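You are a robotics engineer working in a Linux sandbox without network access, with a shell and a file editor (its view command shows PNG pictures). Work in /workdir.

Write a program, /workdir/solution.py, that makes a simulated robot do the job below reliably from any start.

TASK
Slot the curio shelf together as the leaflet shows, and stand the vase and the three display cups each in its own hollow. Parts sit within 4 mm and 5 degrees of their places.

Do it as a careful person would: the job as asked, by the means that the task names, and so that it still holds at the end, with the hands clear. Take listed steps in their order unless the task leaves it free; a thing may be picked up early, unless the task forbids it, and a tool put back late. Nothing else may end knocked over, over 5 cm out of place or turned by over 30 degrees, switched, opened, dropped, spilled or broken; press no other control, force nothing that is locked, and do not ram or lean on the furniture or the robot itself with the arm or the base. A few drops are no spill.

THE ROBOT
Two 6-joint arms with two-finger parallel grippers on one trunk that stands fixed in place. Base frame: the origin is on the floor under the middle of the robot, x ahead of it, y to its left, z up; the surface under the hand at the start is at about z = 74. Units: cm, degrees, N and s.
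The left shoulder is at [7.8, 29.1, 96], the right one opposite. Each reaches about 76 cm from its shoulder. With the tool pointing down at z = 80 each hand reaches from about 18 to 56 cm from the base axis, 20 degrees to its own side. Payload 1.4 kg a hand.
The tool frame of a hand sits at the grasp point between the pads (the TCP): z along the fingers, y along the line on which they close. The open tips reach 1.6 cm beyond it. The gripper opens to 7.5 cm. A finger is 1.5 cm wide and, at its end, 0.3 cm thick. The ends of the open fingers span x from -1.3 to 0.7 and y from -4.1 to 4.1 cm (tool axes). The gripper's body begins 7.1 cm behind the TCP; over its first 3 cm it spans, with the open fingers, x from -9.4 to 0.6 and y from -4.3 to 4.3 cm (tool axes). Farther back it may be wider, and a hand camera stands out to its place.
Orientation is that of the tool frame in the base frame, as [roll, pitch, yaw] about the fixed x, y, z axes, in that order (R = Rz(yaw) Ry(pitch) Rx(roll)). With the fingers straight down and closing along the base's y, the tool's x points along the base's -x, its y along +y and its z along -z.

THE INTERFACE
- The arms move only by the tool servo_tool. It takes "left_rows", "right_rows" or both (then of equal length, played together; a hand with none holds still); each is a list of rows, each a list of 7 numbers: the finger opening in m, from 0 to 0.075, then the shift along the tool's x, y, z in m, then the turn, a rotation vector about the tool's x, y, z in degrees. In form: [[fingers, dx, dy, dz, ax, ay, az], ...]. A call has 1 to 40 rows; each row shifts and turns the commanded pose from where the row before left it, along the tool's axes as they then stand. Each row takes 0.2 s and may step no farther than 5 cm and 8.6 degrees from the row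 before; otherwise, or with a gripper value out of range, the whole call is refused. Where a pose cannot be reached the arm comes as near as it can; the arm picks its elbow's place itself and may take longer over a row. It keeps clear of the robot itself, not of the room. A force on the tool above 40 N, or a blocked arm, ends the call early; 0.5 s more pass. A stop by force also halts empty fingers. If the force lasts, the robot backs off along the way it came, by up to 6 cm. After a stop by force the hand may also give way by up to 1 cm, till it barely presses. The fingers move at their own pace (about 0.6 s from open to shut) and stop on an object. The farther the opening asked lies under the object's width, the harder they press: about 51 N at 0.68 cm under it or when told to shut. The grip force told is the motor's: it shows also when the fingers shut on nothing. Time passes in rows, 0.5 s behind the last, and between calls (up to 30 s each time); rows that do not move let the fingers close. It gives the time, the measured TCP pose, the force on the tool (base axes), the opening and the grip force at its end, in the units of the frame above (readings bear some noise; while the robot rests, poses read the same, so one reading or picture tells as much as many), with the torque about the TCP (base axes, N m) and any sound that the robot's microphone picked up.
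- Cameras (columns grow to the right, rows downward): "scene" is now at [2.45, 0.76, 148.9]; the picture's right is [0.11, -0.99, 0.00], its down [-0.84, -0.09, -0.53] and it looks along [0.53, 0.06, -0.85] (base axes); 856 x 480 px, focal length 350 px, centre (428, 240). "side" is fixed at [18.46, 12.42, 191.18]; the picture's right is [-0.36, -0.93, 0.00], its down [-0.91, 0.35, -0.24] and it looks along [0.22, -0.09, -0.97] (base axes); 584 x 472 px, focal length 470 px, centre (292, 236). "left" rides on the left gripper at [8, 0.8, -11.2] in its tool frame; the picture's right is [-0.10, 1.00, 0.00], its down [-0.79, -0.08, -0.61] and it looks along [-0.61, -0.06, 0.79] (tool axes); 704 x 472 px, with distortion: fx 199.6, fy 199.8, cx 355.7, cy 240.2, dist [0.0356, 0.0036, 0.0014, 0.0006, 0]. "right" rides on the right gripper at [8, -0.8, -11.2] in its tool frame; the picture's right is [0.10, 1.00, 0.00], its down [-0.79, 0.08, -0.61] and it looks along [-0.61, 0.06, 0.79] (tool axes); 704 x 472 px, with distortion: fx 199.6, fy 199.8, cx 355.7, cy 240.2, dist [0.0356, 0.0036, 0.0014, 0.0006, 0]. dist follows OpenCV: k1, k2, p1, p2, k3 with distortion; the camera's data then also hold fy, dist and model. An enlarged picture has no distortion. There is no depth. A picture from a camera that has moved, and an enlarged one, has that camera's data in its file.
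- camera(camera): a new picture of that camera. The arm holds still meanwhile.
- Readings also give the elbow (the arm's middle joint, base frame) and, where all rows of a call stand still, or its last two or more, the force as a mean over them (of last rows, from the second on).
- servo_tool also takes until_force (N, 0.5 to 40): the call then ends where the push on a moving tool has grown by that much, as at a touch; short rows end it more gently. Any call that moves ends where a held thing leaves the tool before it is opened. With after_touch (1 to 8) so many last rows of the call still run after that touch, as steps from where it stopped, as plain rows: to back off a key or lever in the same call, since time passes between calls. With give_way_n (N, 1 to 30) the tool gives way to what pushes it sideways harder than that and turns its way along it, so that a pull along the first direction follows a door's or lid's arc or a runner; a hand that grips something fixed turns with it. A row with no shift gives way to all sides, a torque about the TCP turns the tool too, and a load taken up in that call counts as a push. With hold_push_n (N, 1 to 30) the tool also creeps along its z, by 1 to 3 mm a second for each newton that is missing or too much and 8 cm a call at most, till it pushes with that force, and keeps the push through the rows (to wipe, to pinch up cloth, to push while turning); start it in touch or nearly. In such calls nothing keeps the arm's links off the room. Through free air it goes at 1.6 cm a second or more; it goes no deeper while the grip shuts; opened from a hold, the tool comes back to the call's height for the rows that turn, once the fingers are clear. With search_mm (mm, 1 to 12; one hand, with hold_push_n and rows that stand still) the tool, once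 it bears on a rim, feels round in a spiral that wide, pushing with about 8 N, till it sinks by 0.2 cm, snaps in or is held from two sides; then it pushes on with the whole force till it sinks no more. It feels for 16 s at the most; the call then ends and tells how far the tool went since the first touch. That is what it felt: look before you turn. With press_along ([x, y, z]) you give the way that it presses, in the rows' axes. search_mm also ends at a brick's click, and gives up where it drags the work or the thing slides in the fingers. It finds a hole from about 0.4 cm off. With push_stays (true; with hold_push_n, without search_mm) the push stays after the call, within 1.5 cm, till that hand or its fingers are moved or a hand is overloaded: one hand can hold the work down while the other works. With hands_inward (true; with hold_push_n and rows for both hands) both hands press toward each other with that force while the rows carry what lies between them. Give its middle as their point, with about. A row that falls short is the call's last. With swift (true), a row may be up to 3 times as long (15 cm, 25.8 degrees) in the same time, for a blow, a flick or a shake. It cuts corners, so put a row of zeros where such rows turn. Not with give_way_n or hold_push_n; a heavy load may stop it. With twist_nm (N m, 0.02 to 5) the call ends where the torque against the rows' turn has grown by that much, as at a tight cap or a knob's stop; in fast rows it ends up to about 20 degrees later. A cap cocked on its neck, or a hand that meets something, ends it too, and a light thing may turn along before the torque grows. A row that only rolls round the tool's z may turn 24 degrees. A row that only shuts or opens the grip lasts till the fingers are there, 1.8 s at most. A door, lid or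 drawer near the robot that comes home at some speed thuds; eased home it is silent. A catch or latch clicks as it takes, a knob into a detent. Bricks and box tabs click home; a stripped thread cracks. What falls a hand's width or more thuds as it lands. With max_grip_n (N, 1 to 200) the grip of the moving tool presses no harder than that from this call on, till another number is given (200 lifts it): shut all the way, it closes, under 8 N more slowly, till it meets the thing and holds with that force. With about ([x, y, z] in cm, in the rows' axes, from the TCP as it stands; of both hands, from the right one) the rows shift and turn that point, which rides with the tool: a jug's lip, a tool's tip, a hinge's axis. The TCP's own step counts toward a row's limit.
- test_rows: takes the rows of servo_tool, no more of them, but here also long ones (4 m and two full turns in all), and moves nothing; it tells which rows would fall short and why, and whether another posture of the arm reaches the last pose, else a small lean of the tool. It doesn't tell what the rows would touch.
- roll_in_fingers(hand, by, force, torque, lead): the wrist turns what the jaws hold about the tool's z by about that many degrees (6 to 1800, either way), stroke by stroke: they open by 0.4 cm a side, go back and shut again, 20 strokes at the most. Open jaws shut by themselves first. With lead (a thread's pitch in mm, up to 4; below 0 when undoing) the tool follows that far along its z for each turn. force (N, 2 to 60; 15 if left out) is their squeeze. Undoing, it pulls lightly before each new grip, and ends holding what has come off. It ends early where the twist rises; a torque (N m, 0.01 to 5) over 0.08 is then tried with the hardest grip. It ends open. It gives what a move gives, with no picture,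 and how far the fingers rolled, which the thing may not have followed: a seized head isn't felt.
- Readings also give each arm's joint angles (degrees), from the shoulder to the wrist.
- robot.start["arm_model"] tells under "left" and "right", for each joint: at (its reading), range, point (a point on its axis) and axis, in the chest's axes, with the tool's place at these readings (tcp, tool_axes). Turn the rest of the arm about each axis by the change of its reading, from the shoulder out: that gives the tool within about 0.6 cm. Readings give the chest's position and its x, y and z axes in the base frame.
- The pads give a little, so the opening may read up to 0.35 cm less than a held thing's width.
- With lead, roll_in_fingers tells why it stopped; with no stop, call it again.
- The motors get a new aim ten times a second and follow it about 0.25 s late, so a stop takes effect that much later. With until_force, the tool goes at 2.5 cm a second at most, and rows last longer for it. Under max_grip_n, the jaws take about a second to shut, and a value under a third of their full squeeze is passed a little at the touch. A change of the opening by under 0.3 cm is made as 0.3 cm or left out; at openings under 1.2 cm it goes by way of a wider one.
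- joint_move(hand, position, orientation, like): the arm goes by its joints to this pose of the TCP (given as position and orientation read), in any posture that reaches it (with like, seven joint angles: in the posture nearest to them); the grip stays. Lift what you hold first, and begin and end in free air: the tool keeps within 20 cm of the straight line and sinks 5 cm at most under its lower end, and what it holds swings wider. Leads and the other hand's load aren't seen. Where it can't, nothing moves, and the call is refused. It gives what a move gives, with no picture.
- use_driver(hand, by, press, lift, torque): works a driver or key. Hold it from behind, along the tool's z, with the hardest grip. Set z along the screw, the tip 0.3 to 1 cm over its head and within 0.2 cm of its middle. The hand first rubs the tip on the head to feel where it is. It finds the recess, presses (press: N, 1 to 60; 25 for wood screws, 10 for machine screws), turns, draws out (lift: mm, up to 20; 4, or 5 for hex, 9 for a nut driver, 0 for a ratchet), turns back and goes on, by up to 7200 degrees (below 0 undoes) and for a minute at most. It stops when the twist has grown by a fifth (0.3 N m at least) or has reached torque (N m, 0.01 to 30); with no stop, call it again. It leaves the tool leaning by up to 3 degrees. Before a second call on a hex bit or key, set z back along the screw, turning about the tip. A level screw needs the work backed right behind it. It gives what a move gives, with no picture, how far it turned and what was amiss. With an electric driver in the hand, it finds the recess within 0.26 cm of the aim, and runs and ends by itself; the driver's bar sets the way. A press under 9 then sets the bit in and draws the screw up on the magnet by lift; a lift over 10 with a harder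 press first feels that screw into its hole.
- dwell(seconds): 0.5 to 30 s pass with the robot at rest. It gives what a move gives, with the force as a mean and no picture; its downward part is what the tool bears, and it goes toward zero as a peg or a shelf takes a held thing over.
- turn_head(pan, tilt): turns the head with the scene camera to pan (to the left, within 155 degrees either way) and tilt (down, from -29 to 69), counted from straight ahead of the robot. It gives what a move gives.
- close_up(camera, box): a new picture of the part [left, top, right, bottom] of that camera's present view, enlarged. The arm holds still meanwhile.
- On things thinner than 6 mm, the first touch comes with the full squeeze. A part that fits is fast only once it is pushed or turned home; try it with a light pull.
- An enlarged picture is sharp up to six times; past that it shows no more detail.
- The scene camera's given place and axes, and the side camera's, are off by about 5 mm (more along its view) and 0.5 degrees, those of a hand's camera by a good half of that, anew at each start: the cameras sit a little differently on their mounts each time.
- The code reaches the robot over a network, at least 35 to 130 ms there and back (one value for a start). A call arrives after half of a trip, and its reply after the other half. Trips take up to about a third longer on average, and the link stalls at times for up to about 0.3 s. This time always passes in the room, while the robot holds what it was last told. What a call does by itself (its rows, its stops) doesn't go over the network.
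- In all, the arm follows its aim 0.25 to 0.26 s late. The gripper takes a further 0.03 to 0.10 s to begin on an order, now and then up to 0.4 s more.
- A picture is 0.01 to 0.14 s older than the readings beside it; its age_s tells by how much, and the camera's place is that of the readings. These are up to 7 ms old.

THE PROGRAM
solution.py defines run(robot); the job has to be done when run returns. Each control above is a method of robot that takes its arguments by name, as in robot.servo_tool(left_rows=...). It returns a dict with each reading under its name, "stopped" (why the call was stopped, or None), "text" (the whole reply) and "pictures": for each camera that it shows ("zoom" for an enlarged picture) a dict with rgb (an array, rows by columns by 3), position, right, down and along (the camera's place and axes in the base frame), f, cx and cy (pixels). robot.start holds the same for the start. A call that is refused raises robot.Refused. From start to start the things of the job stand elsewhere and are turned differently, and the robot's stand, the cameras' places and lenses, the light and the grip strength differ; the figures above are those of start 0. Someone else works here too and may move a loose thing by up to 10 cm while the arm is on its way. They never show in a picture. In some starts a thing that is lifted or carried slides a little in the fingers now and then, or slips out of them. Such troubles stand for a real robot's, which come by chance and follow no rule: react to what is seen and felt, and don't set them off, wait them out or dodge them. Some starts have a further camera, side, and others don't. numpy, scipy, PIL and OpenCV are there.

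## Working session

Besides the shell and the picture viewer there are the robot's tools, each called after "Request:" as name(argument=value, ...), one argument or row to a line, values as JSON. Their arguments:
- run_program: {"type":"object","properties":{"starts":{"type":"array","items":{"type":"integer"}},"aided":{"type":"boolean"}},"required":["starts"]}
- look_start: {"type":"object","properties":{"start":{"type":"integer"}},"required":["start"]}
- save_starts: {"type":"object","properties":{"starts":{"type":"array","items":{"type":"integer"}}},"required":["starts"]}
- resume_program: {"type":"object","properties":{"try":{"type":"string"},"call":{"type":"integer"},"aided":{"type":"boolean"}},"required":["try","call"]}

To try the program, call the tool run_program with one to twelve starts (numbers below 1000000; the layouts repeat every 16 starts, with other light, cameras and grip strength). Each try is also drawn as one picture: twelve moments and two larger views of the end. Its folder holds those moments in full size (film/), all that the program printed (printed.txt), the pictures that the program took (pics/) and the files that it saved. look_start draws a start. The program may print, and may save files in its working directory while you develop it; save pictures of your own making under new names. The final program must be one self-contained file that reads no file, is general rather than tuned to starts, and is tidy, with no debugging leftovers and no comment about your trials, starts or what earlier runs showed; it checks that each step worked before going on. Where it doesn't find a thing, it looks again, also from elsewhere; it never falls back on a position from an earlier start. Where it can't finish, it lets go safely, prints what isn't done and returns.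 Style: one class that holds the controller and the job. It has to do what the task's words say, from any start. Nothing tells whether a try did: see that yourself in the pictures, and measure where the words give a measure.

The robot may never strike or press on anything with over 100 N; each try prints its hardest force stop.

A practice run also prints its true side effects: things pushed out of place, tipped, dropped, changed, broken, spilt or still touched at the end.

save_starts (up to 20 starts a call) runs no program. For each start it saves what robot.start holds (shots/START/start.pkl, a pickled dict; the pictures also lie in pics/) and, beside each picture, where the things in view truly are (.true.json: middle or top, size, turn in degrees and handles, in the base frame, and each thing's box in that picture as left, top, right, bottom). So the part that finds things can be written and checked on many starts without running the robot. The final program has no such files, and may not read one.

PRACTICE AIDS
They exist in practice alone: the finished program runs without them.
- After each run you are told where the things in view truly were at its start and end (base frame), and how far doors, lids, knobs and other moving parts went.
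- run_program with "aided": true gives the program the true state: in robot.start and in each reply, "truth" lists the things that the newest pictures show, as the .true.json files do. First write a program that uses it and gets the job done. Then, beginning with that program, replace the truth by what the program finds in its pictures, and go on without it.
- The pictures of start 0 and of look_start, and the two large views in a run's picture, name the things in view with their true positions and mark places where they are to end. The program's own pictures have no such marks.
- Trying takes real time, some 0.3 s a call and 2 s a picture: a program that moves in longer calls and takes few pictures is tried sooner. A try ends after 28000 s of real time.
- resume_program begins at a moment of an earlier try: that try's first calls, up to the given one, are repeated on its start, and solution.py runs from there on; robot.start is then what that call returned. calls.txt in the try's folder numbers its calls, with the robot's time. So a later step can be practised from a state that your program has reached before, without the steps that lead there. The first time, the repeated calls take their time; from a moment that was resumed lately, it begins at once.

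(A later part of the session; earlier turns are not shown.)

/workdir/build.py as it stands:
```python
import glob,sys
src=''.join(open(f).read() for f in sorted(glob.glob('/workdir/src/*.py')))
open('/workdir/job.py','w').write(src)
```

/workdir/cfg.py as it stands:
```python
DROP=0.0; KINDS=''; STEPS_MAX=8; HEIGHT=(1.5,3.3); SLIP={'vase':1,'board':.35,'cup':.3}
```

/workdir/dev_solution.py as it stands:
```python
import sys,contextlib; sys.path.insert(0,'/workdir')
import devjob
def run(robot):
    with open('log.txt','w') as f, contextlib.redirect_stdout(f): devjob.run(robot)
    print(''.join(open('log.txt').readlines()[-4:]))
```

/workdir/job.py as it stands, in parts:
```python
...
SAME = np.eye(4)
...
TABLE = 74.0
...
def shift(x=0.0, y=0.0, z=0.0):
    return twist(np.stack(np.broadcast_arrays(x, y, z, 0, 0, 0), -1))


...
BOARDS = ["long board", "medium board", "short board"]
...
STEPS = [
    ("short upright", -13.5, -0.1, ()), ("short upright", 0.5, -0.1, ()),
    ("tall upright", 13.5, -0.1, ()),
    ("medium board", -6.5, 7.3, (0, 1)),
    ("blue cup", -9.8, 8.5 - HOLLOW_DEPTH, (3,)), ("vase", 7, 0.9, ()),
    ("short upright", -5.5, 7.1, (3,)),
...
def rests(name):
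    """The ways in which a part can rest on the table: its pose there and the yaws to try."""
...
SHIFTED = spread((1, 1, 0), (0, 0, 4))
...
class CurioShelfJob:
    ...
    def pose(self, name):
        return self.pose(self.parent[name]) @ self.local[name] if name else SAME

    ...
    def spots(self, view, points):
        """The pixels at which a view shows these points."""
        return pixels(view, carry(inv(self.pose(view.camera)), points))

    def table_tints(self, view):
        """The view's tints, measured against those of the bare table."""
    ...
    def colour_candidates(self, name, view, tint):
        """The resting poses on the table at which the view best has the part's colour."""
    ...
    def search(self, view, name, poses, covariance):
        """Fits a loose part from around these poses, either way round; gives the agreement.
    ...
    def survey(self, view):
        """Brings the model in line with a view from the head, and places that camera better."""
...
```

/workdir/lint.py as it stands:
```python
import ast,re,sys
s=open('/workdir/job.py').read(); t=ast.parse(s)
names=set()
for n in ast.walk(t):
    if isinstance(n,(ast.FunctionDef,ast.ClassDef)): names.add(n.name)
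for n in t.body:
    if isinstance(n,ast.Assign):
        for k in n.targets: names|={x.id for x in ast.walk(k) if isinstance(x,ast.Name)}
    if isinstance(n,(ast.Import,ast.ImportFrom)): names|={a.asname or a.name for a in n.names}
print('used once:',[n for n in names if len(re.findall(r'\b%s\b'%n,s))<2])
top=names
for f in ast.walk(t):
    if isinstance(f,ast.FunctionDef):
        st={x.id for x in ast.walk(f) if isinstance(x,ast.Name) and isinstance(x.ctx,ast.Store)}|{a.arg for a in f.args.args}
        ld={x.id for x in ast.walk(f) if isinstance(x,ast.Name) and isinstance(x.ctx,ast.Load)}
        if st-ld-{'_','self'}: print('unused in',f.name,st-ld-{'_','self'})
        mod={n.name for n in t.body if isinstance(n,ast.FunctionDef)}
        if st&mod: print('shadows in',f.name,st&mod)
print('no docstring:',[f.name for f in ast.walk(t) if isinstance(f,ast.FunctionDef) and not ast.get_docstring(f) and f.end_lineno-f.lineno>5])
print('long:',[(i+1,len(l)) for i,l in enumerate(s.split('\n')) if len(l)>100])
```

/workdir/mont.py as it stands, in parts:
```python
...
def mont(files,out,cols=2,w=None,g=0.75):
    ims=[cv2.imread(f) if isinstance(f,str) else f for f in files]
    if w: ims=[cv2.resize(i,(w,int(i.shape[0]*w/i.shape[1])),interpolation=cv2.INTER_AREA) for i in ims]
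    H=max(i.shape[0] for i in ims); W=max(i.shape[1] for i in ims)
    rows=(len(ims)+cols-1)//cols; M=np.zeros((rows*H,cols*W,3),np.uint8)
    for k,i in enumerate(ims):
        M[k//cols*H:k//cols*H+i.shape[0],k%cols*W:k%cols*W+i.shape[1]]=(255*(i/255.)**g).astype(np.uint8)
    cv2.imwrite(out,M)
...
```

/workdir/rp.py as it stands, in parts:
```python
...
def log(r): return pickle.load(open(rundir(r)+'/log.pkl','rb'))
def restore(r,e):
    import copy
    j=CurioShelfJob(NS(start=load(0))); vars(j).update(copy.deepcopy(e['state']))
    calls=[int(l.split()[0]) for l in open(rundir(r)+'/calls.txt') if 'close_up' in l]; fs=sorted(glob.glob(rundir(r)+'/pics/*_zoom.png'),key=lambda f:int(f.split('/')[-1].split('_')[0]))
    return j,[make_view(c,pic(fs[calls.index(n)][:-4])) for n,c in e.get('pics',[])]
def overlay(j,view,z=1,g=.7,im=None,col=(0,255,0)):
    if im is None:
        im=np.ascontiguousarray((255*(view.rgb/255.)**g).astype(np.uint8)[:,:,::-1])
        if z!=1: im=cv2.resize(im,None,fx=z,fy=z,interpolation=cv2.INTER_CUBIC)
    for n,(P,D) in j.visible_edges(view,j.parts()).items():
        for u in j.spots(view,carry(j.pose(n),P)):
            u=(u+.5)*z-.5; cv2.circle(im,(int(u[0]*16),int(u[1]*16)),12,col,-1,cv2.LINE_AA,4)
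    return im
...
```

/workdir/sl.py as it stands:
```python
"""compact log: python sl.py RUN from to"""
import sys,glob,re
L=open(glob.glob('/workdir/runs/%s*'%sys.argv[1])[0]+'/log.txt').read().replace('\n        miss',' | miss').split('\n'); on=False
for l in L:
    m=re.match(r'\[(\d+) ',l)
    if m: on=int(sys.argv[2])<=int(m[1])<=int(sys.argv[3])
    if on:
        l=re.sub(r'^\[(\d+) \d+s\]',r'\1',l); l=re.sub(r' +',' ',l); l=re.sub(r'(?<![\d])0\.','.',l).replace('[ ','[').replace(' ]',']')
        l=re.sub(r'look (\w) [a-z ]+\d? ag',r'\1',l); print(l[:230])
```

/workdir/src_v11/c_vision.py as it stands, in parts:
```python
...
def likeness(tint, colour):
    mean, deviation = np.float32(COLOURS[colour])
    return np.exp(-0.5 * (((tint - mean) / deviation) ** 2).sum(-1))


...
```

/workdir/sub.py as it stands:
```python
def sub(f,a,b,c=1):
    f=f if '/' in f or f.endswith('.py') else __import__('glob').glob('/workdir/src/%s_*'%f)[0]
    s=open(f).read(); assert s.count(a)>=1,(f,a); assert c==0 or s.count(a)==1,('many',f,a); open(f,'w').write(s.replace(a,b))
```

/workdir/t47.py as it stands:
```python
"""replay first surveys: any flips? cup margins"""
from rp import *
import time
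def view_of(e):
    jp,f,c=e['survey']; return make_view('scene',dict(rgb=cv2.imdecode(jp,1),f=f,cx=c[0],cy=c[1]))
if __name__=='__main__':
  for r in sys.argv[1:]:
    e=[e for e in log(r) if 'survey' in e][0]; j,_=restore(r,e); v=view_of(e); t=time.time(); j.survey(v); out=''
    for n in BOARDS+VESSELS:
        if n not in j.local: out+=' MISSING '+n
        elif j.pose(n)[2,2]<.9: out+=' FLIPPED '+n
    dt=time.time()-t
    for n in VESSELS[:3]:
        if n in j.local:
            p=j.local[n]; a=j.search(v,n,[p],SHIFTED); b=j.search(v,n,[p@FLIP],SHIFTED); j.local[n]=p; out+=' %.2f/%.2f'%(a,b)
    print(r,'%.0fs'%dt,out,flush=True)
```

```bash
cd /workdir; cat > t53.py <<'E'
from rp import *
from t47 import view_of
ims=[]
for a in sys.argv[1:]:
    r,n=a.split(':'); e=[e for e in log(r) if 'survey' in e and e['n']==int(n)][0]; j,_=restore(r,e); v=view_of(e); j.survey(v)
    tint=j.table_tints(v); print('found',j.local.get('vase',SAME)[:3,3]); P=j.colour_candidates('vase',v,tint)
    for p in P+[shift(81.2,45.4,78.8)]:
        s=j.search(v,'vase',[p],SHIFTED); print(p[:3,3],'%.2f'%s,j.local['vase'][:3,3],'%.2f'%j.local['vase'][2,2])
        im=overlay(j,v,z=3,g=1); c=(j.spots(v,j.pose('vase')[:3,3][None])[0]*3).astype(int); ims.append(im[max(c[1]-170,0):c[1]+170,max(c[0]-170,0):c[0]+170])
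    im=cv2.resize(np.ascontiguousarray(v.rgb[:,:,::-1]).astype(np.uint8),None,fx=3,fy=3); ims.append(im[max(c[1]-170,0):c[1]+170,max(c[0]-170,0):c[0]+170])
    im=cv2.resize(np.uint8(255*likeness(tint,'white')),None,fx=3,fy=3); ims.append(np.dstack([im[max(c[1]-170,0):c[1]+170,max(c[0]-170,0):c[0]+170]]*3))
mont(ims,'/workdir/v/a.png',cols=4,g=1)
E
python t53.py 037_start164:8 034_start212:8; cat src/c_vision.py
```

```text
found [0. 0. 0.]
[ 77.  -50.   78.8] 0.29 [ 77.31 -52.67  78.8 ] 1.00
[ 70.  -47.   78.8] 0.08 [ 66.87 -48.32  78.8 ] 1.00
[ 75.  -48.   78.8] 0.25 [ 75.41 -50.92  78.8 ] 1.00
[ 75.   -50.    76.48] 0.20 [ 76.11 -52.45  76.48] -0.00
[81.   45.   76.48] 0.47 [83.22 46.63 76.48] 0.00
[ 78.   -50.    76.48] 0.28 [ 78.88 -53.81  76.48] 0.00
[81.2 45.4 78.8] 0.62 [81.85 45.78 78.8 ] 1.00
# ---------------------------------------------------------------------------- pictures

CAMERA_MOUNTS = {
    side: frame(np.array([[-0.0975 * s, 0.9952, 0], [-0.787, -0.077 * s, -0.612],
                          [-0.609, -0.0597 * s, 0.791]]).T, [8, 0.8 * s, -11.2])
    for side, s in SIDES.items()}
DIRECTIONS = 12


def picture_pose(picture):
    return frame(np.c_[picture["right"], picture["down"], picture["along"]], picture["position"])


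def make_view(camera, picture):
    """A picture without distortion, with its gradients relative to the local brightness."""
    smooth = cv2.GaussianBlur(picture["rgb"].astype(np.float32), (0, 0), 1.0)
    gain = 1 / (cv2.blur(smooth.mean(2), (7, 7)) + 25)[..., None]
    return SimpleNamespace(
        camera=camera, rgb=picture["rgb"], f=picture["f"], size=np.array(smooth.shape[1::-1]),
        centre=np.array([picture["cx"], picture["cy"]]) - 0.5, edge_maps=None,
        gx=cv2.Sobel(smooth, -1, 1, 0, scale=1 / 8) * gain,
        gy=cv2.Sobel(smooth, -1, 0, 1, scale=1 / 8) * gain)


def pixels(view, points):
    return view.centre + view.f * points[..., :2] / np.maximum(points[..., 2:], 1e-3)


def lookup(image, spots):
    """The image's values at these pixels; beyond its border those at the border."""
    columns = np.clip(spots[..., 0] + 0.5, 0, image.shape[1] - 1).astype(int)
    rows = np.clip(spots[..., 1] + 0.5, 0, image.shape[0] - 1).astype(int)
    return image[rows, columns]


def tints(rgb):
    """Each pixel's redness, blueness and lightness."""
    smooth = cv2.GaussianBlur(rgb.astype(np.float32), (0, 0), 2)
    red, green, blue = np.moveaxis(np.log(smooth + 5), -1, 0)
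    return np.dstack([red - green, blue - (red + green) / 2, (red + green + blue) / 3])


def likeness(tint, colour):
    mean, deviation = np.float32(COLOURS[colour])
    return np.exp(-0.5 * (((tint - mean) / deviation) ** 2).sum(-1))


def outline(shape, eye, focal):
    """Points and directions of the shape's edges that face an eye, all in the shape's frame."""
    if shape.edges is None:
        grid = shape.surface
        facing = dot(eye - grid[..., :3], grid[..., 3:])
        found = []
        for a, b in ((np.s_[:-1], np.s_[1:]), (np.s_[:, :-1], np.s_[:, 1:])):
            flips = facing[a] * facing[b] < 0
            share = (facing[a][flips] / (facing[a][flips] - facing[b][flips]))[:, None]
            found.append(grid[a][flips] * (1 - share) + grid[b][flips] * share)
        points, normals = np.hsplit(np.vstack(found), 2)
        return points, unit(np.cross(normals, eye - points))
    edges = shape.edges
    rays = eye - edges[:, :3]
    first, second = dot(edges[:, 6:9], rays), dot(edges[:, 9:12], rays)
    narrower = np.minimum(first * edges[:, 12], second * edges[:, 13]) * focal / dot(rays, rays)
    shown = ((first > 0) != (second > 0)) | ((first > 0) & (narrower > 3))
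    return edges[shown, :3], edges[shown, 3:6]


def image_normals(view, pose, points, directions):
    """The pixels of edge points and the edges' normals there; pose leads to the camera."""
    spots = pixels(view, carry(pose, points))
    way = unit(pixels(view, carry(pose, points + 0.01 * directions)) - spots)
    return spots, way[:, ::-1] * [-1, 1]


def edge_candidates(view, spots, normals, reach):
    """The four strongest parallel edges within reach of each spot: offsets and weights."""
    steps = np.arange(-reach - 1, reach + 2, dtype=np.float32)
    gx = gy = 0
    for aside in (-2, 0, 2):
        starts = spots + aside * normals[:, ::-1] * [1, -1]
        where = (starts[:, None] + steps[:, None] * normals[:, None]).astype(np.float32)
        gx = gx + cv2.remap(view.gx, where, None, cv2.INTER_LINEAR) / 3
        gy = gy + cv2.remap(view.gy, where, None, cv2.INTER_LINEAR) / 3
    nx, ny = normals.T[..., None, None]
    across, along = norm(gx * nx + gy * ny, axis=2), norm(gx * ny - gy * nx, axis=2)
    before, here, after = across[:, :-2], across[:, 1:-1], across[:, 2:]
    strength = np.where((here > before) & (here >= after), here - 2 * along[:, 1:-1], 0)
    vertex = 0.5 * (before - after) / np.minimum(before - 2 * here + after, -1e-9)
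    best = np.argsort(-strength, axis=1)[:, :4]
    return (np.take_along_axis(steps[1:-1] + np.clip(vertex, -0.5, 0.5), best, 1),
            np.take_along_axis(np.clip((strength - 0.012) / 0.04, 0, 1), best, 1))


def edge_maps(view):
    """For each direction, every pixel's distance to an edge that runs that way."""
    if view.edge_maps is None:
        xx, xy, yy = [cv2.GaussianBlur(dot(a, b), (0, 0), 0.8) for a, b in
                      ((view.gx, view.gx), (view.gx, view.gy), (view.gy, view.gy))]
        size, angle = 4000 * np.sqrt(np.hypot(xx - yy, 2 * xy)), np.arctan2(2 * xy, xx - yy) / 2
        found = cv2.Canny((size * np.cos(angle)).astype(np.int16),
                          (size * np.sin(angle)).astype(np.int16), 80, 140, L2gradient=True) > 0
        masks = [found & (np.cos(2 * (angle - k * np.pi / DIRECTIONS)) > np.cos(32 * DEGREE))
                 for k in range(DIRECTIONS)]
        view.edge_maps = np.stack([cv2.distanceTransform(np.uint8(~mask), cv2.DIST_L2, 3)
                                   for mask in masks])
    return view.edge_maps


def evolve(trials, score, rng):
    """Improves the best of these trials by ever smaller random steps; the best comes first."""
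    trials = trials[np.argsort(-score(trials, 0))[:24]]
    for age in range(7):
        steps = rng.normal(size=(len(trials), 800 // len(trials), 6))
        brood = trials[:, None] + 0.4 * 0.68 ** age * steps
        brood[:, 0] = trials
        scores = score(brood, age)
        best = np.argsort(-scores.max(1))[:max(4, int(0.7 * len(trials)))]
        trials = brood[best, scores.argmax(1)[best]]
    return trials


def edge_search(view, pose, points, directions, covariance, rng):
    """A random search for the motions (pose @ motion) that lay the edges best on the picture."""
    maps, scale = edge_maps(view), np.linalg.cholesky(covariance)
    spots, normals = image_normals(view, pose, points, directions)
    bins = np.round(np.arctan2(normals[:, 1], normals[:, 0]) / np.pi * DIRECTIONS).astype(int)

    def moved(trials):
        return pixels(view, carry(pose @ twist(trials @ scale.T), points))

    def score(trials, age):
        u, v = np.moveaxis(np.clip(moved(trials) + 0.5, 0, view.size - 1).astype(int), -1, 0)
        tolerance = max(1.5, first_tolerance * 0.75 ** age)
        agreement = 1 / (1 + (maps[bins % DIRECTIONS, v, u] / tolerance) ** 2)
        return np.average(agreement, -1, norm(directions, axis=1)) - 0.004 * dot(trials, trials)

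    trials = np.vstack([np.zeros(6), rng.normal(size=(2000, 6))])
    first_tolerance = max(2.0, np.median(norm(moved(trials[:50]) - spots, axis=-1)) / 4)
    trials = evolve(trials, score, rng)
    places = moved(trials)
    distinct = [k for k in range(len(trials))
                if all(norm(places[k] - places[j], axis=1).mean() > 2 for j in range(k))]
    return twist(trials[distinct] @ scale.T)

Traceback (most recent call last):
  File "/workdir/t53.py", line 5, in <module>
    r,n=a.split(':'); e=[e for e in log(r) if 'survey' in e and e['n']==int(n)][0]; j,_=restore(r,e); v=view_of(e); j.survey(v)
                                    ~~~^^^
  File "/workdir/rp.py", line 8, in log
    def log(r): return pickle.load(open(rundir(r)+'/log.pkl','rb'))
                                   ~~~~^^^^^^^^^^^^^^^^^^^^^^^^^^^
FileNotFoundError: [Errno 2] No such file or directory: '/workdir/runs/034_start212/log.pkl'
```

View /workdir/v/a.png

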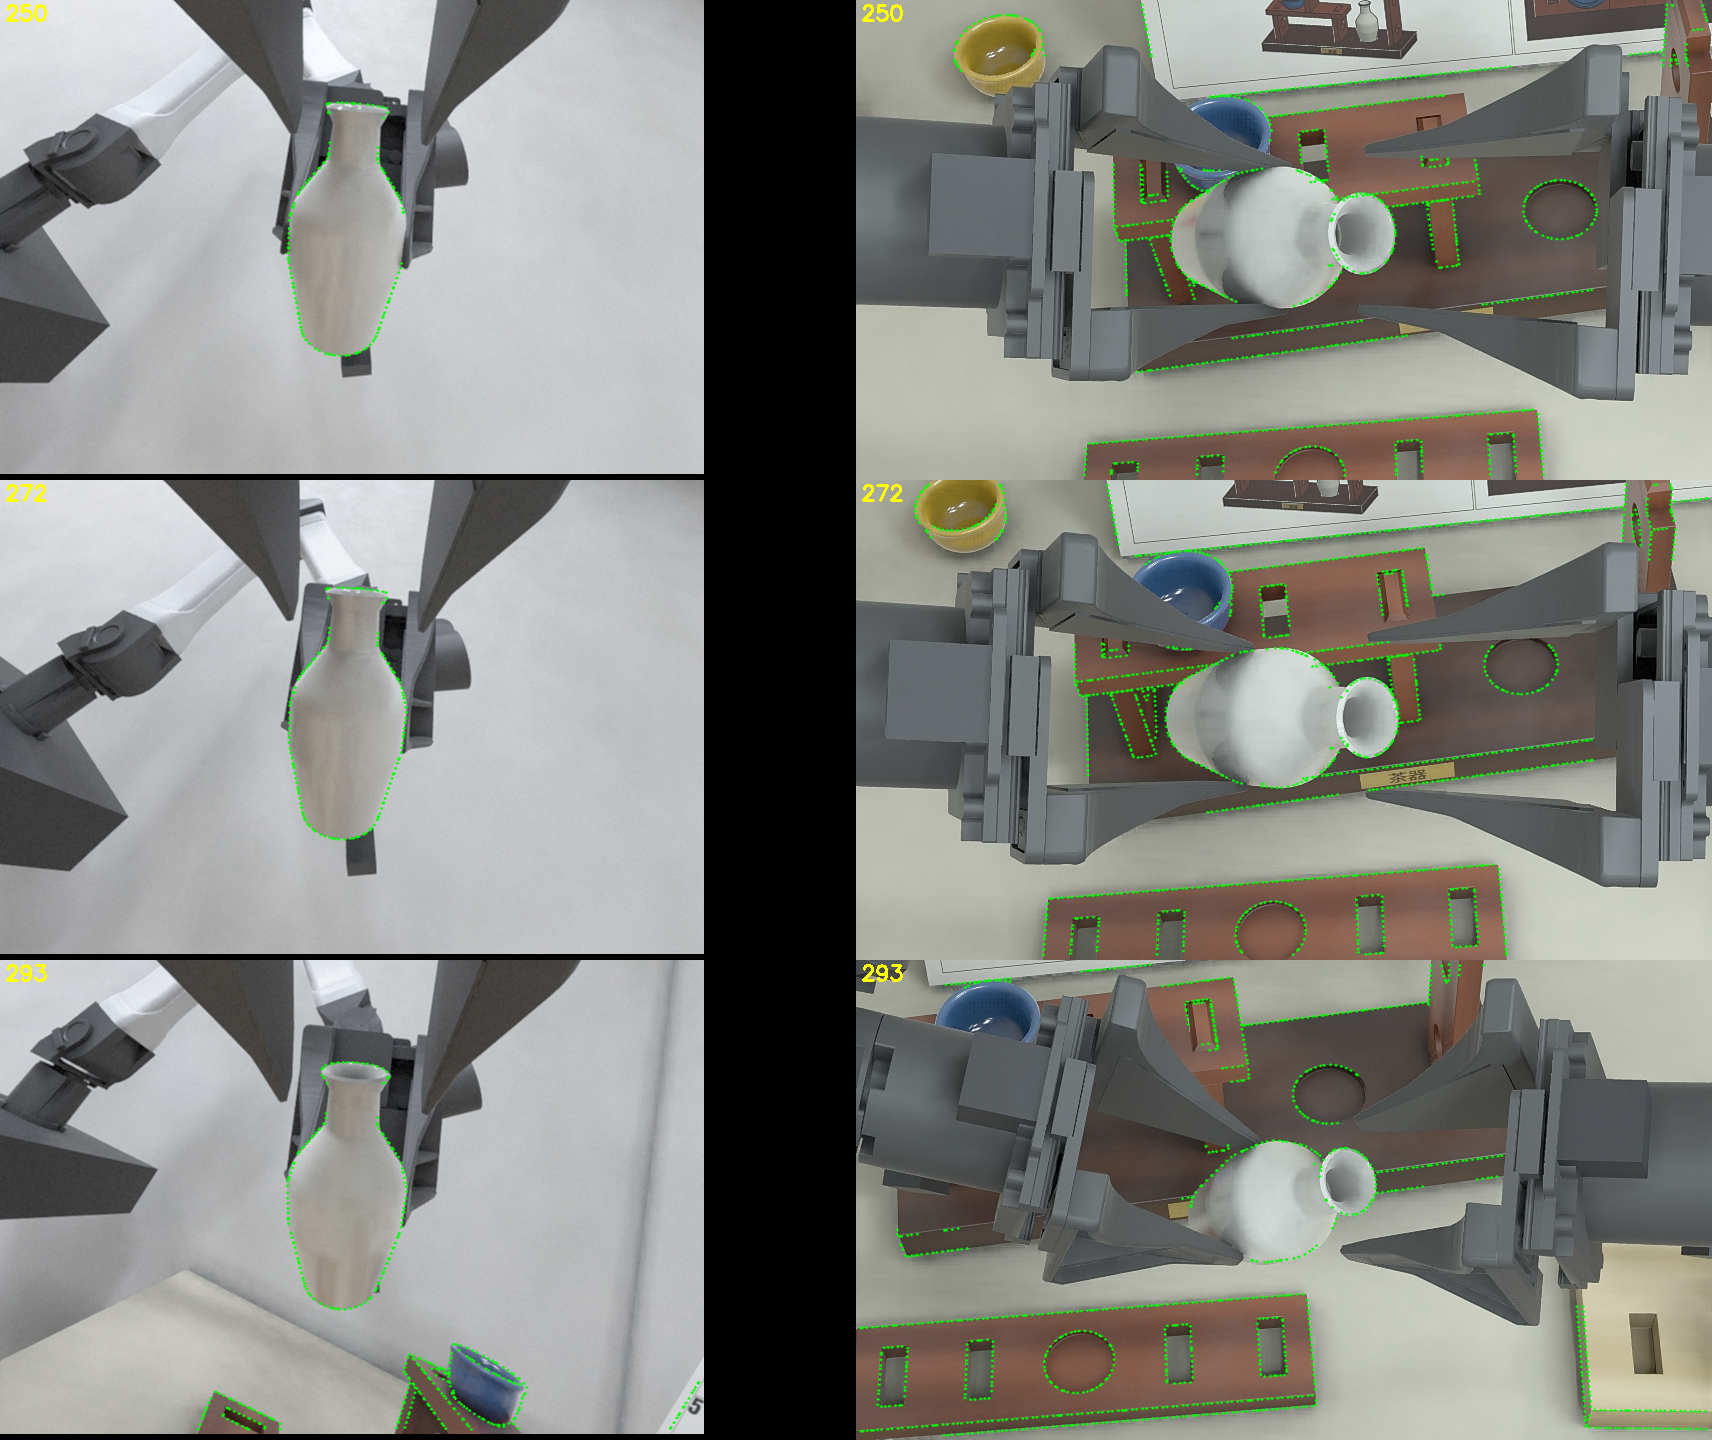

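```bash
cd /workdir; python - <<'E'
from rp import *
from t47 import view_of
r='037_start164'; e=[e for e in log(r) if 'survey' in e][0]; j,_=restore(r,e); v=view_of(e); j.survey(v); tint=j.table_tints(v)
a=np.ascontiguousarray(v.rgb[:,:,::-1]).astype(np.uint8); b=np.dstack([np.uint8(255*likeness(tint,'white'))]*3)
for p in ([77,-50,78.8],[81.2,45.4,78.8]):
    c=j.spots(v,np.array([p]))[0].astype(int); cv2.circle(a,tuple(c),40,(0,0,255)); cv2.circle(b,tuple(c),40,(0,0,255))
print(a.shape); cv2.imwrite('v/a.png',cv2.resize(np.vstack([a,b]),None,fx=.7,fy=.7,interpolation=cv2.INTER_AREA))
E
sed -n '/def panorama/,/def spots/p' src/e_world.py
```

```text
(742, 1677, 3)
    def panorama(self):
        """The work area, put together from four enlarged pictures of the head's camera."""
        whole = self.lenses["scene"]
        corners = pixels(whole, carry(inv(self.pose("scene")), WORK_AREA))
        low, high = np.maximum(corners.min(0), 0), np.minimum(corners.max(0), whole.size)
        gain = (1.96 * whole.size / (high - low)).min()
        span = whole.size / gain
        rgb = np.zeros((*(gain * (high - low)).astype(int)[::-1], 3), np.uint8)
        focal, centre = gain * whole.f, gain * (whole.centre + 0.5 - low)
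        for corner in product(*zip(low, np.maximum(high - span, 0))):
            tile = self.zoom("scene", [*corner, *(corner + span)])
            ratio = focal / tile["f"]
            origin = centre - 0.5 - ratio * (np.array([tile["cx"], tile["cy"]]) - 0.5)
            cv2.warpAffine(tile["rgb"], np.c_[ratio * np.eye(2), origin], rgb.shape[1::-1], rgb,
                           cv2.INTER_LINEAR, cv2.BORDER_TRANSPARENT)
        return make_view("scene", {"rgb": rgb, "f": focal, "cx": centre[0], "cy": centre[1]})

    def spots(self, view, points):
```

View /workdir/v/a.png

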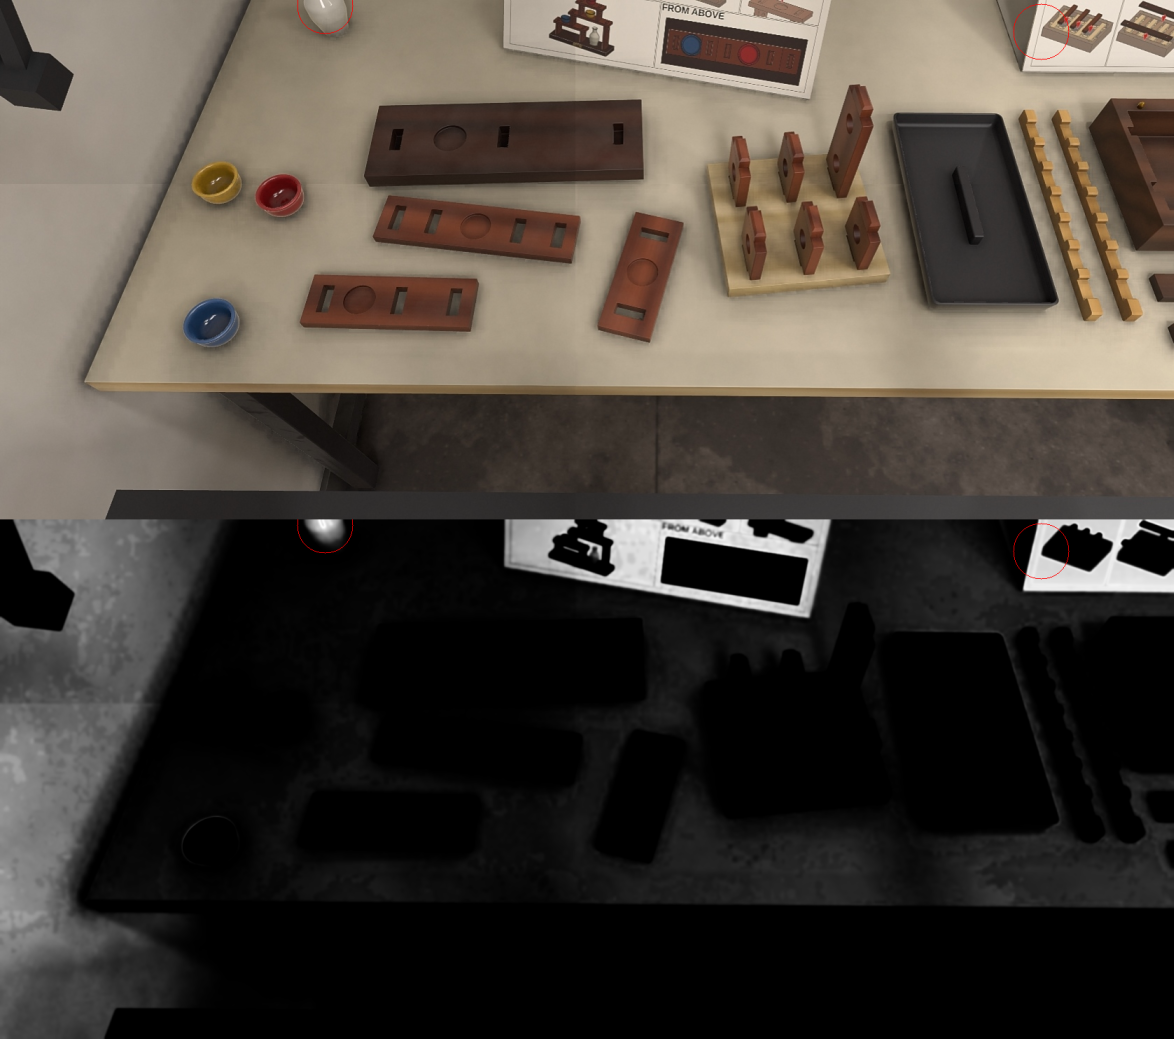

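```bash
cd /workdir; python - <<'E'
from sub import sub
sub('e','product((17, 88), (-48, 62), (TABLE,))','product((17, 104), (-48, 62), (TABLE,))')
sub('e','''    def colour_candidates(self, name, view, tint):
        """The resting poses on the table at which the view best has the part's colour."""
''','''    def colour_candidates(self, name, view, tint, fallen=False):
        """The poses on the table at which the view best has the part's colour. Only a part that
        has fallen is sought in more than its usual way of resting."""
''')
sub('e','''        for rest, yaws in rests(name):
''','''        for rest, yaws in rests(name) if fallen else rests(name)[:1]:
''')
sub('e','for _ in range(5 if name in BOARDS else 3):','for _ in range(5):')
sub('e','''        poses = self.colour_candidates(name, view, tint)
        if self.search(view, name, poses, SHIFTED):
''','''        poses = self.colour_candidates(name, view, tint, fallen=True)
        if self.search(view, name, poses, SHIFTED):
''')
E
python lint.py; python sl.py 037_start168 318 440 | cut -c1-220
```

```text
used once: ['__init__']
no docstring: ['__init__', 'cost']
long: []
318 l .79/.82 hand [-.22 -.17 -.09] .4° part [-.08 .17 -.02] 1.5°
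318 PLACE left vase on plinth
 !! call 319 ['heard: thud'] [-.1, 3.0, .0, 119.8, 22.6, 120.9, 38.4] [-.1, -9.4, .0, 72.8, 50.4, 90.2, -.1]
319 TOSS vase [42.74 36.64 88.09] row 5
Setback: test drop.
326 SURVEY 3s missing [] built 5 strays {'vase': ([32.0, 41.5, 76.6], -.0, [([32.1, 41.2, 76.5], 88)])} off {}
326 TAKE left vase w 4.9 at [-.58 .16 -.4] q [-15. 29. 122. 26. 103. -4.]
328 l .88/.90 hand [.21 -.18 .09] .8° part [. .01 -.01] .9°
330 l .89/.91 hand [-.01 . -.02] .0° part [.02 . .05] 1.0°
332 l .85/.91 hand [.05 -.09 -.] .2° part [-.01 -. .05] .5°
333 width 4.84 16.6
335 l .67/.78 hand [.04 -. -.02] .2° part [-.09 .03 -.05] .3°
335 PLACE left vase on None
339 l .68/.88 hand [.48 .32 -.07] .6° part [-.03 -.03 .08] .6° err [.18 .25 .19] | miss .52 above [2.09 2.09] lean .1 at [.09 .51]
342 l .65/.89 hand [. .05 -.] .1° part [.01 -. -.02] .1° err [.14 .19 .23] | miss .16 above [.82 .82] lean .1 at [.05 -.16]
345 l .69/.88 hand [-.04 .02 -.04] .1° part [-.01 -. .01] .0° err [.16 .18 .15] | miss .18 above [.45 .45] lean .2 at [-.15 .11]
348 l .66/.88 hand [.01 .02 .06] .1° part [. .01 -.01] .1° err [.16 .18 .23] | miss .26 above [.19 .19] lean .5 at [-.24 .11]
352 l .61/.89 hand [-.08 -.13 -.14] .0° part [.52 -.73 .] 1.6° err [.21 .16 -.1] | miss 1.02 above [-. -.] lean 1.6 at [.61 -.82]
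352 placed real 1438s robot 1039s
357 SURVEY 2s missing [] built 5 strays {} off {}
357 TAKE left vase w 2.6 at [-.35 .2 4.26] q [25. 48. 93. 28. 65. 69.]
359 l .85/.90 hand [.39 .13 .08] .6° part [-.03 -.05 .] .1°
361 l .83/.85 hand [-.03 .06 -.05] .1° part [.01 -.01 .] .0°
363 l .67/.81 hand [-.03 -.01 -.06] .0° part [.01 .01 .] .1°
 ** call 364 bud vase at [38.9 -1.3 76.4] -53.0 nearest known [38.4 -.8 76.5]
364 width 2.6 16.0
366 l .86/.87 hand [-.09 .02 -.12] .1° part [-.95 .29 1.64] 22.4°
368 l .77/.89 hand [.03 -.06 .09] .2° part [-2.16 .17 1.34] 33.5°
370 l .74/.86 hand [-.02 -. .06] .1° part [-.02 -.01 .03] .3°
370 PLACE left vase on plinth
373 l .81/.80 hand [-.21 -.03 -.13] .5° part [-.06 -.01 .09] .6° err [.02 .01 .02] | miss .71 above [2.12 2.12] lean 1.9 at [-.71 .01]
373 watch right
375 r .69/.79 hand [.15 .03 -.01] .2° part [.02 -.01 .08] .1°
379 l .83/.78 hand [-.01 .06 -.01] .3° part [-.06 . .01] .3° err [-. .09 .02] | miss .18 above [.92 .92] lean .1 at [-.18 -.01]
383 l .81/.78 hand [.04 .03 .01] .1° part [.18 .03 -.07] 2.0° err [.02 .07 -.02] | miss .35 above [.38 .38] lean 1.7 at [-.34 .08]
385 NOT IN real 1536s robot 1116s
385 PLACE left vase on plinth
388 l .75/.80 hand [-.04 -.01 -.05] .1° part [.05 .01 -.04] .6° err [.04 .06 .05] | miss .71 above [1.85 1.85] lean 2.0 at [-.67 .22]
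388 watch right
390 r .72/.78 hand [.11 .04 -.06] .2° part [-.04 -.05 -.01] .2°
394 l .81/.79 hand [-.03 -.04 .13] .0° part [.02 .05 .05] .4° err [.08 .09 .02] | miss .08 above [.92 .92] lean .6 at [.07 .04]
398 l .81/.80 hand [.03 -.01 .06] .1° part [-.01 . .02] .1° err [.11 .02 -.02] | miss .28 above [1.38 1.38] lean .3 at [.26 -.11]
402 l .78/.80 hand [.02 . .04] .0° part [.22 .08 -.14] 2.7° err [.04 .03 .03] | miss .36 above [.43 .43] lean 1.5 at [.33 -.14]
404 NOT IN real 1593s robot 1161s
404 PLACE left vase on plinth
407 l .68/.81 hand [.02 -.01 -.01] .1° part [.07 .04 -.08] .5° err [.08 .01 .06] | miss .34 above [2.96 2.96] lean .6 at [-.32 .12]
407 watch right
409 r .64/.80 hand [.09 .04 -.01] .2° part [-.05 -.03 .02] .1°
413 l .82/.81 hand [-.03 .02 -.02] .1° part [.01 .02 .03] .5° err [.01 .08 -.01] | miss .11 above [1.09 1.09] lean .4 at [.01 .11]
417 l .81/.82 hand [.03 . .08] .1° part [.01 -. -.01] .2° err [.06 .07 .01] | miss .13 above [.91 .91] lean .1 at [.11 -.06]
421 l .82/.81 hand [.02 .04 .01] .1° part [-. . -.] .1° err [.06 .06 -.03] | miss .23 above [.37 .37] lean .4 at [.22 -.08]
426 l .79/.81 hand [.07 .21 -.16] .4° part [.12 -.33 .24] 6.6° err [.07 .02 .04] | miss .22 above [.27 .27] lean 6.6 at [.2 -.09]
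Setback: the vase doesn't sit right.
436 SURVEY 1s missing [] built 5 strays {'vase': ([53.5, 7.9, 81.3], .99, [([53.5, 7.5, 81.2], 7)])} off {}
436 TAKE left vase w 2.6 at [-.3 -.35 4.42] q [21. 30. 112. -16. 68. -22.]
438 l .70/.75 hand [.22 .49 .1] .1° part [-.14 -.03 -.1] .1°
440 l .57/.76 hand [-.08 .01 -.06] .2° part [.05 .05 -.05] .3°
```

```bash
cd /workdir; python sl.py 037_start160 160 470 | grep -v " hand \[" | cut -c1-220; python sl.py 037_start165 238 330 | grep -v " hand \[" | cut -c1-220
```

```text
163 width 1.18 50.9
167 PLACE right medium board on plinth
 !! call 168 ['heard: thud'] [-.2, -10.5, .0, 74.0, 50.6, 90.0, -.1] [34.7, 20.8, .0, 105.8, -15.3, 90.5, 56.8]
168 TOSS medium board [50.5 6.66 97.3] row 2
Setback: test drop.
175 SURVEY 20s missing ['medium board'] built 3 strays {} off {}
Setback: the medium board is nowhere to be seen.
195 SURVEY 32s missing ['medium board'] built 3 strays {} off {}
Setback: the medium board is nowhere to be seen.
215 SURVEY 22s missing ['medium board'] built 3 strays {} off {}
Setback: the medium board is nowhere to be seen.
235 SURVEY 19s missing ['medium board'] built 3 strays {} off {}
Setback: the medium board is nowhere to be seen.
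255 SURVEY 39s missing ['medium board'] built 3 strays {} off {}
Setback: the medium board is nowhere to be seen.
275 SURVEY 22s missing ['medium board'] built 3 strays {} off {}
289 TAKE left medium board w 1.35 at [-8.32 .24 -1.35] q [37. 34. 119. -9. 122. 31.]
298 width 1.29 51.3
300 HANDOVER medium board [40.71 7.35 93.63] cost 4.0
 !! call 301 ['stopped in row 5 (left hand): the held thing left the tool; the commanded pose is now the measured one'] [31.1, 26.4, .0, 94.1, 39.5, 106.9, 25.2] [.1, -9.8, .0, 73.7, 50.9, 89.3, .3]
Setback: the left arm stopped: stopped in row 5 (left hand): the held thing left the tool; the commanded pose is now the measured one.
308 TURNED OVER medium board ['scene'] [-1. -1. 1.] up -.90
308 SURVEY 14s missing [] built 3 strays {'medium board': ([46.0, 3.7, 75.9], -.9, [([46.2, 3.7, 76.0], 153)])} off {}
308 TAKE left vase w 2.6 at [-.45 -.08 4.42] q [-12. 47. 86. -3. 88. 1.]
315 width 2.58 16.4
317 PLACE left vase on plinth
318 TOSS vase [61.8 34.39 92.32] row 4
Setback: test drop.
325 SURVEY 5s missing [] built 3 strays {'medium board': ([46.0, 3.7, 75.9], -.9, [([46.2, 3.7, 76.0], 153)]), 'vase': ([72.2, 42.7, 76.6], .03, [([72.6, 42.7, 76.5], 88)])} off {}
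325 TAKE left vase w 4.9 at [-.26 -.07 -1.32] q [-8. 82. 27. 27. 97. -11.]
332 width 4.79 19.9
334 PLACE left vase on None
Setback: the vase or its place isn't where it should be.
354 SURVEY 1s missing [] built 3 strays {'medium board': ([46.0, 3.7, 76.0], -.9, [([46.2, 3.7, 76.0], 153)])} off {}
354 TAKE left vase w 2.6 at [-.43 -.08 4.34] q [38. 43. 111. 46. 113. -29.]
361 width 2.55 16.9
365 PLACE left vase on None
378 placed real 1676s robot 987s
383 SURVEY 1s missing [] built 3 strays {'medium board': ([45.9, 3.7, 76.1], -.89, [([46.2, 3.7, 76.0], 153)])} off {}
383 TAKE left vase w 2.6 at [.16 .43 4.42] q [22. 16. 133. 12. 41. -63.]
390 width 2.51 19.3
392 PLACE left vase on plinth
395 watch right
414 placed real 1767s robot 1065s
420 SURVEY 1s missing [] built 4 strays {'medium board': ([45.9, 3.7, 76.2], -.89, [([46.2, 3.7, 76.0], 153)])} off {}
420 TAKE left medium board w 1.35 at [-8.32 .51 -1.43] q [27. 33. 123. -17. 102. 17.]
427 width 1.29 50.9
429 HANDOVER medium board [40.71 7.35 93.63] cost 4.0
431 TAKE right medium board w 1.2 at [2.96 -1.68 .] q [30. 29. 128. -60. 41. 37.]
441 width 1.18 51.1
445 PLACE right medium board on plinth
449 watch left
459 press 3 RIM
469 placed real 1952s robot 1234s
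238 SURVEY 6s missing [] built 5 strays {'vase': ([43.4, 34.5, 76.6], .01, [([43.5, 35.3, 76.5], 88)])} off {}
238 TAKE left vase w 4.9 at [-.6 . -1.] q [-6. 45. 92. 46. 91. -17.]
245 width 4.83 19.8
247 PLACE left vase on None
266 placed real 1071s robot 766s
271 SURVEY 3s missing [] built 5 strays {} off {}
271 TAKE left vase w 2.6 at [-.43 -.08 4.34] q [53. 49. 98. 55. 115. -29.]
278 width 2.61 17.4
282 PLACE left vase on None
296 placed real 1228s robot 849s
301 SURVEY 2s missing [] built 5 strays {} off {}
301 TAKE right vase w 2.6 at [-.43 -.16 4.42] q [56. 48. 83. -1. 83. -9.]
308 width 2.61 18.5
310 PLACE right vase on plinth
313 watch left
328 placed real 1324s robot 916s
```

```bash
cd /workdir; python - <<'E'
from sub import sub
sub('e','MOST_TRIES = 7','MOST_TRIES = 9')
sub('h','for _ in range(4 * len(STEPS)):','for _ in range(5 * len(STEPS)):')
E
python build.py; echo "DROP=0.0; KINDS=''; STEPS_MAX=99; HEIGHT=(1.5,3.3); SLIP={}" > cfg.py; cp dev_solution.py solution.py; OMP_NUM_THREADS=1 python dry.py 4 12 | cut -c1-200;  OMP_NUM_THREADS=1 python t47.py 037_start160 037_start165
```

```text
4 built 13 calls 226 cpu 45s {'gap': ((0.1), 206, 5, 'short board', '12/16', [56.6, 25.9, 97.5], ['lower', 'line_up', 'move']), 'cargo': ((1.4), 112, 'short upright 3', '0/16', ['lower', 'line_up', 'm
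   takes 31 
12 built 13 calls 225 cpu 43s {'gap': ((0.0), 53, 1, 'medium board', '12/16', [35.3, 22.7, 74.2], ['lower', 'line_up', 'move']), 'cargo': ((1.3), 91, 'vase', '16/32', ['lower', 'line_up', 'move'])}
   takes 31 
037_start160 10s  0.80/0.52 0.82/0.44 0.87/0.58
037_start165 9s  0.82/0.56 0.82/0.54 0.75/0.58
```

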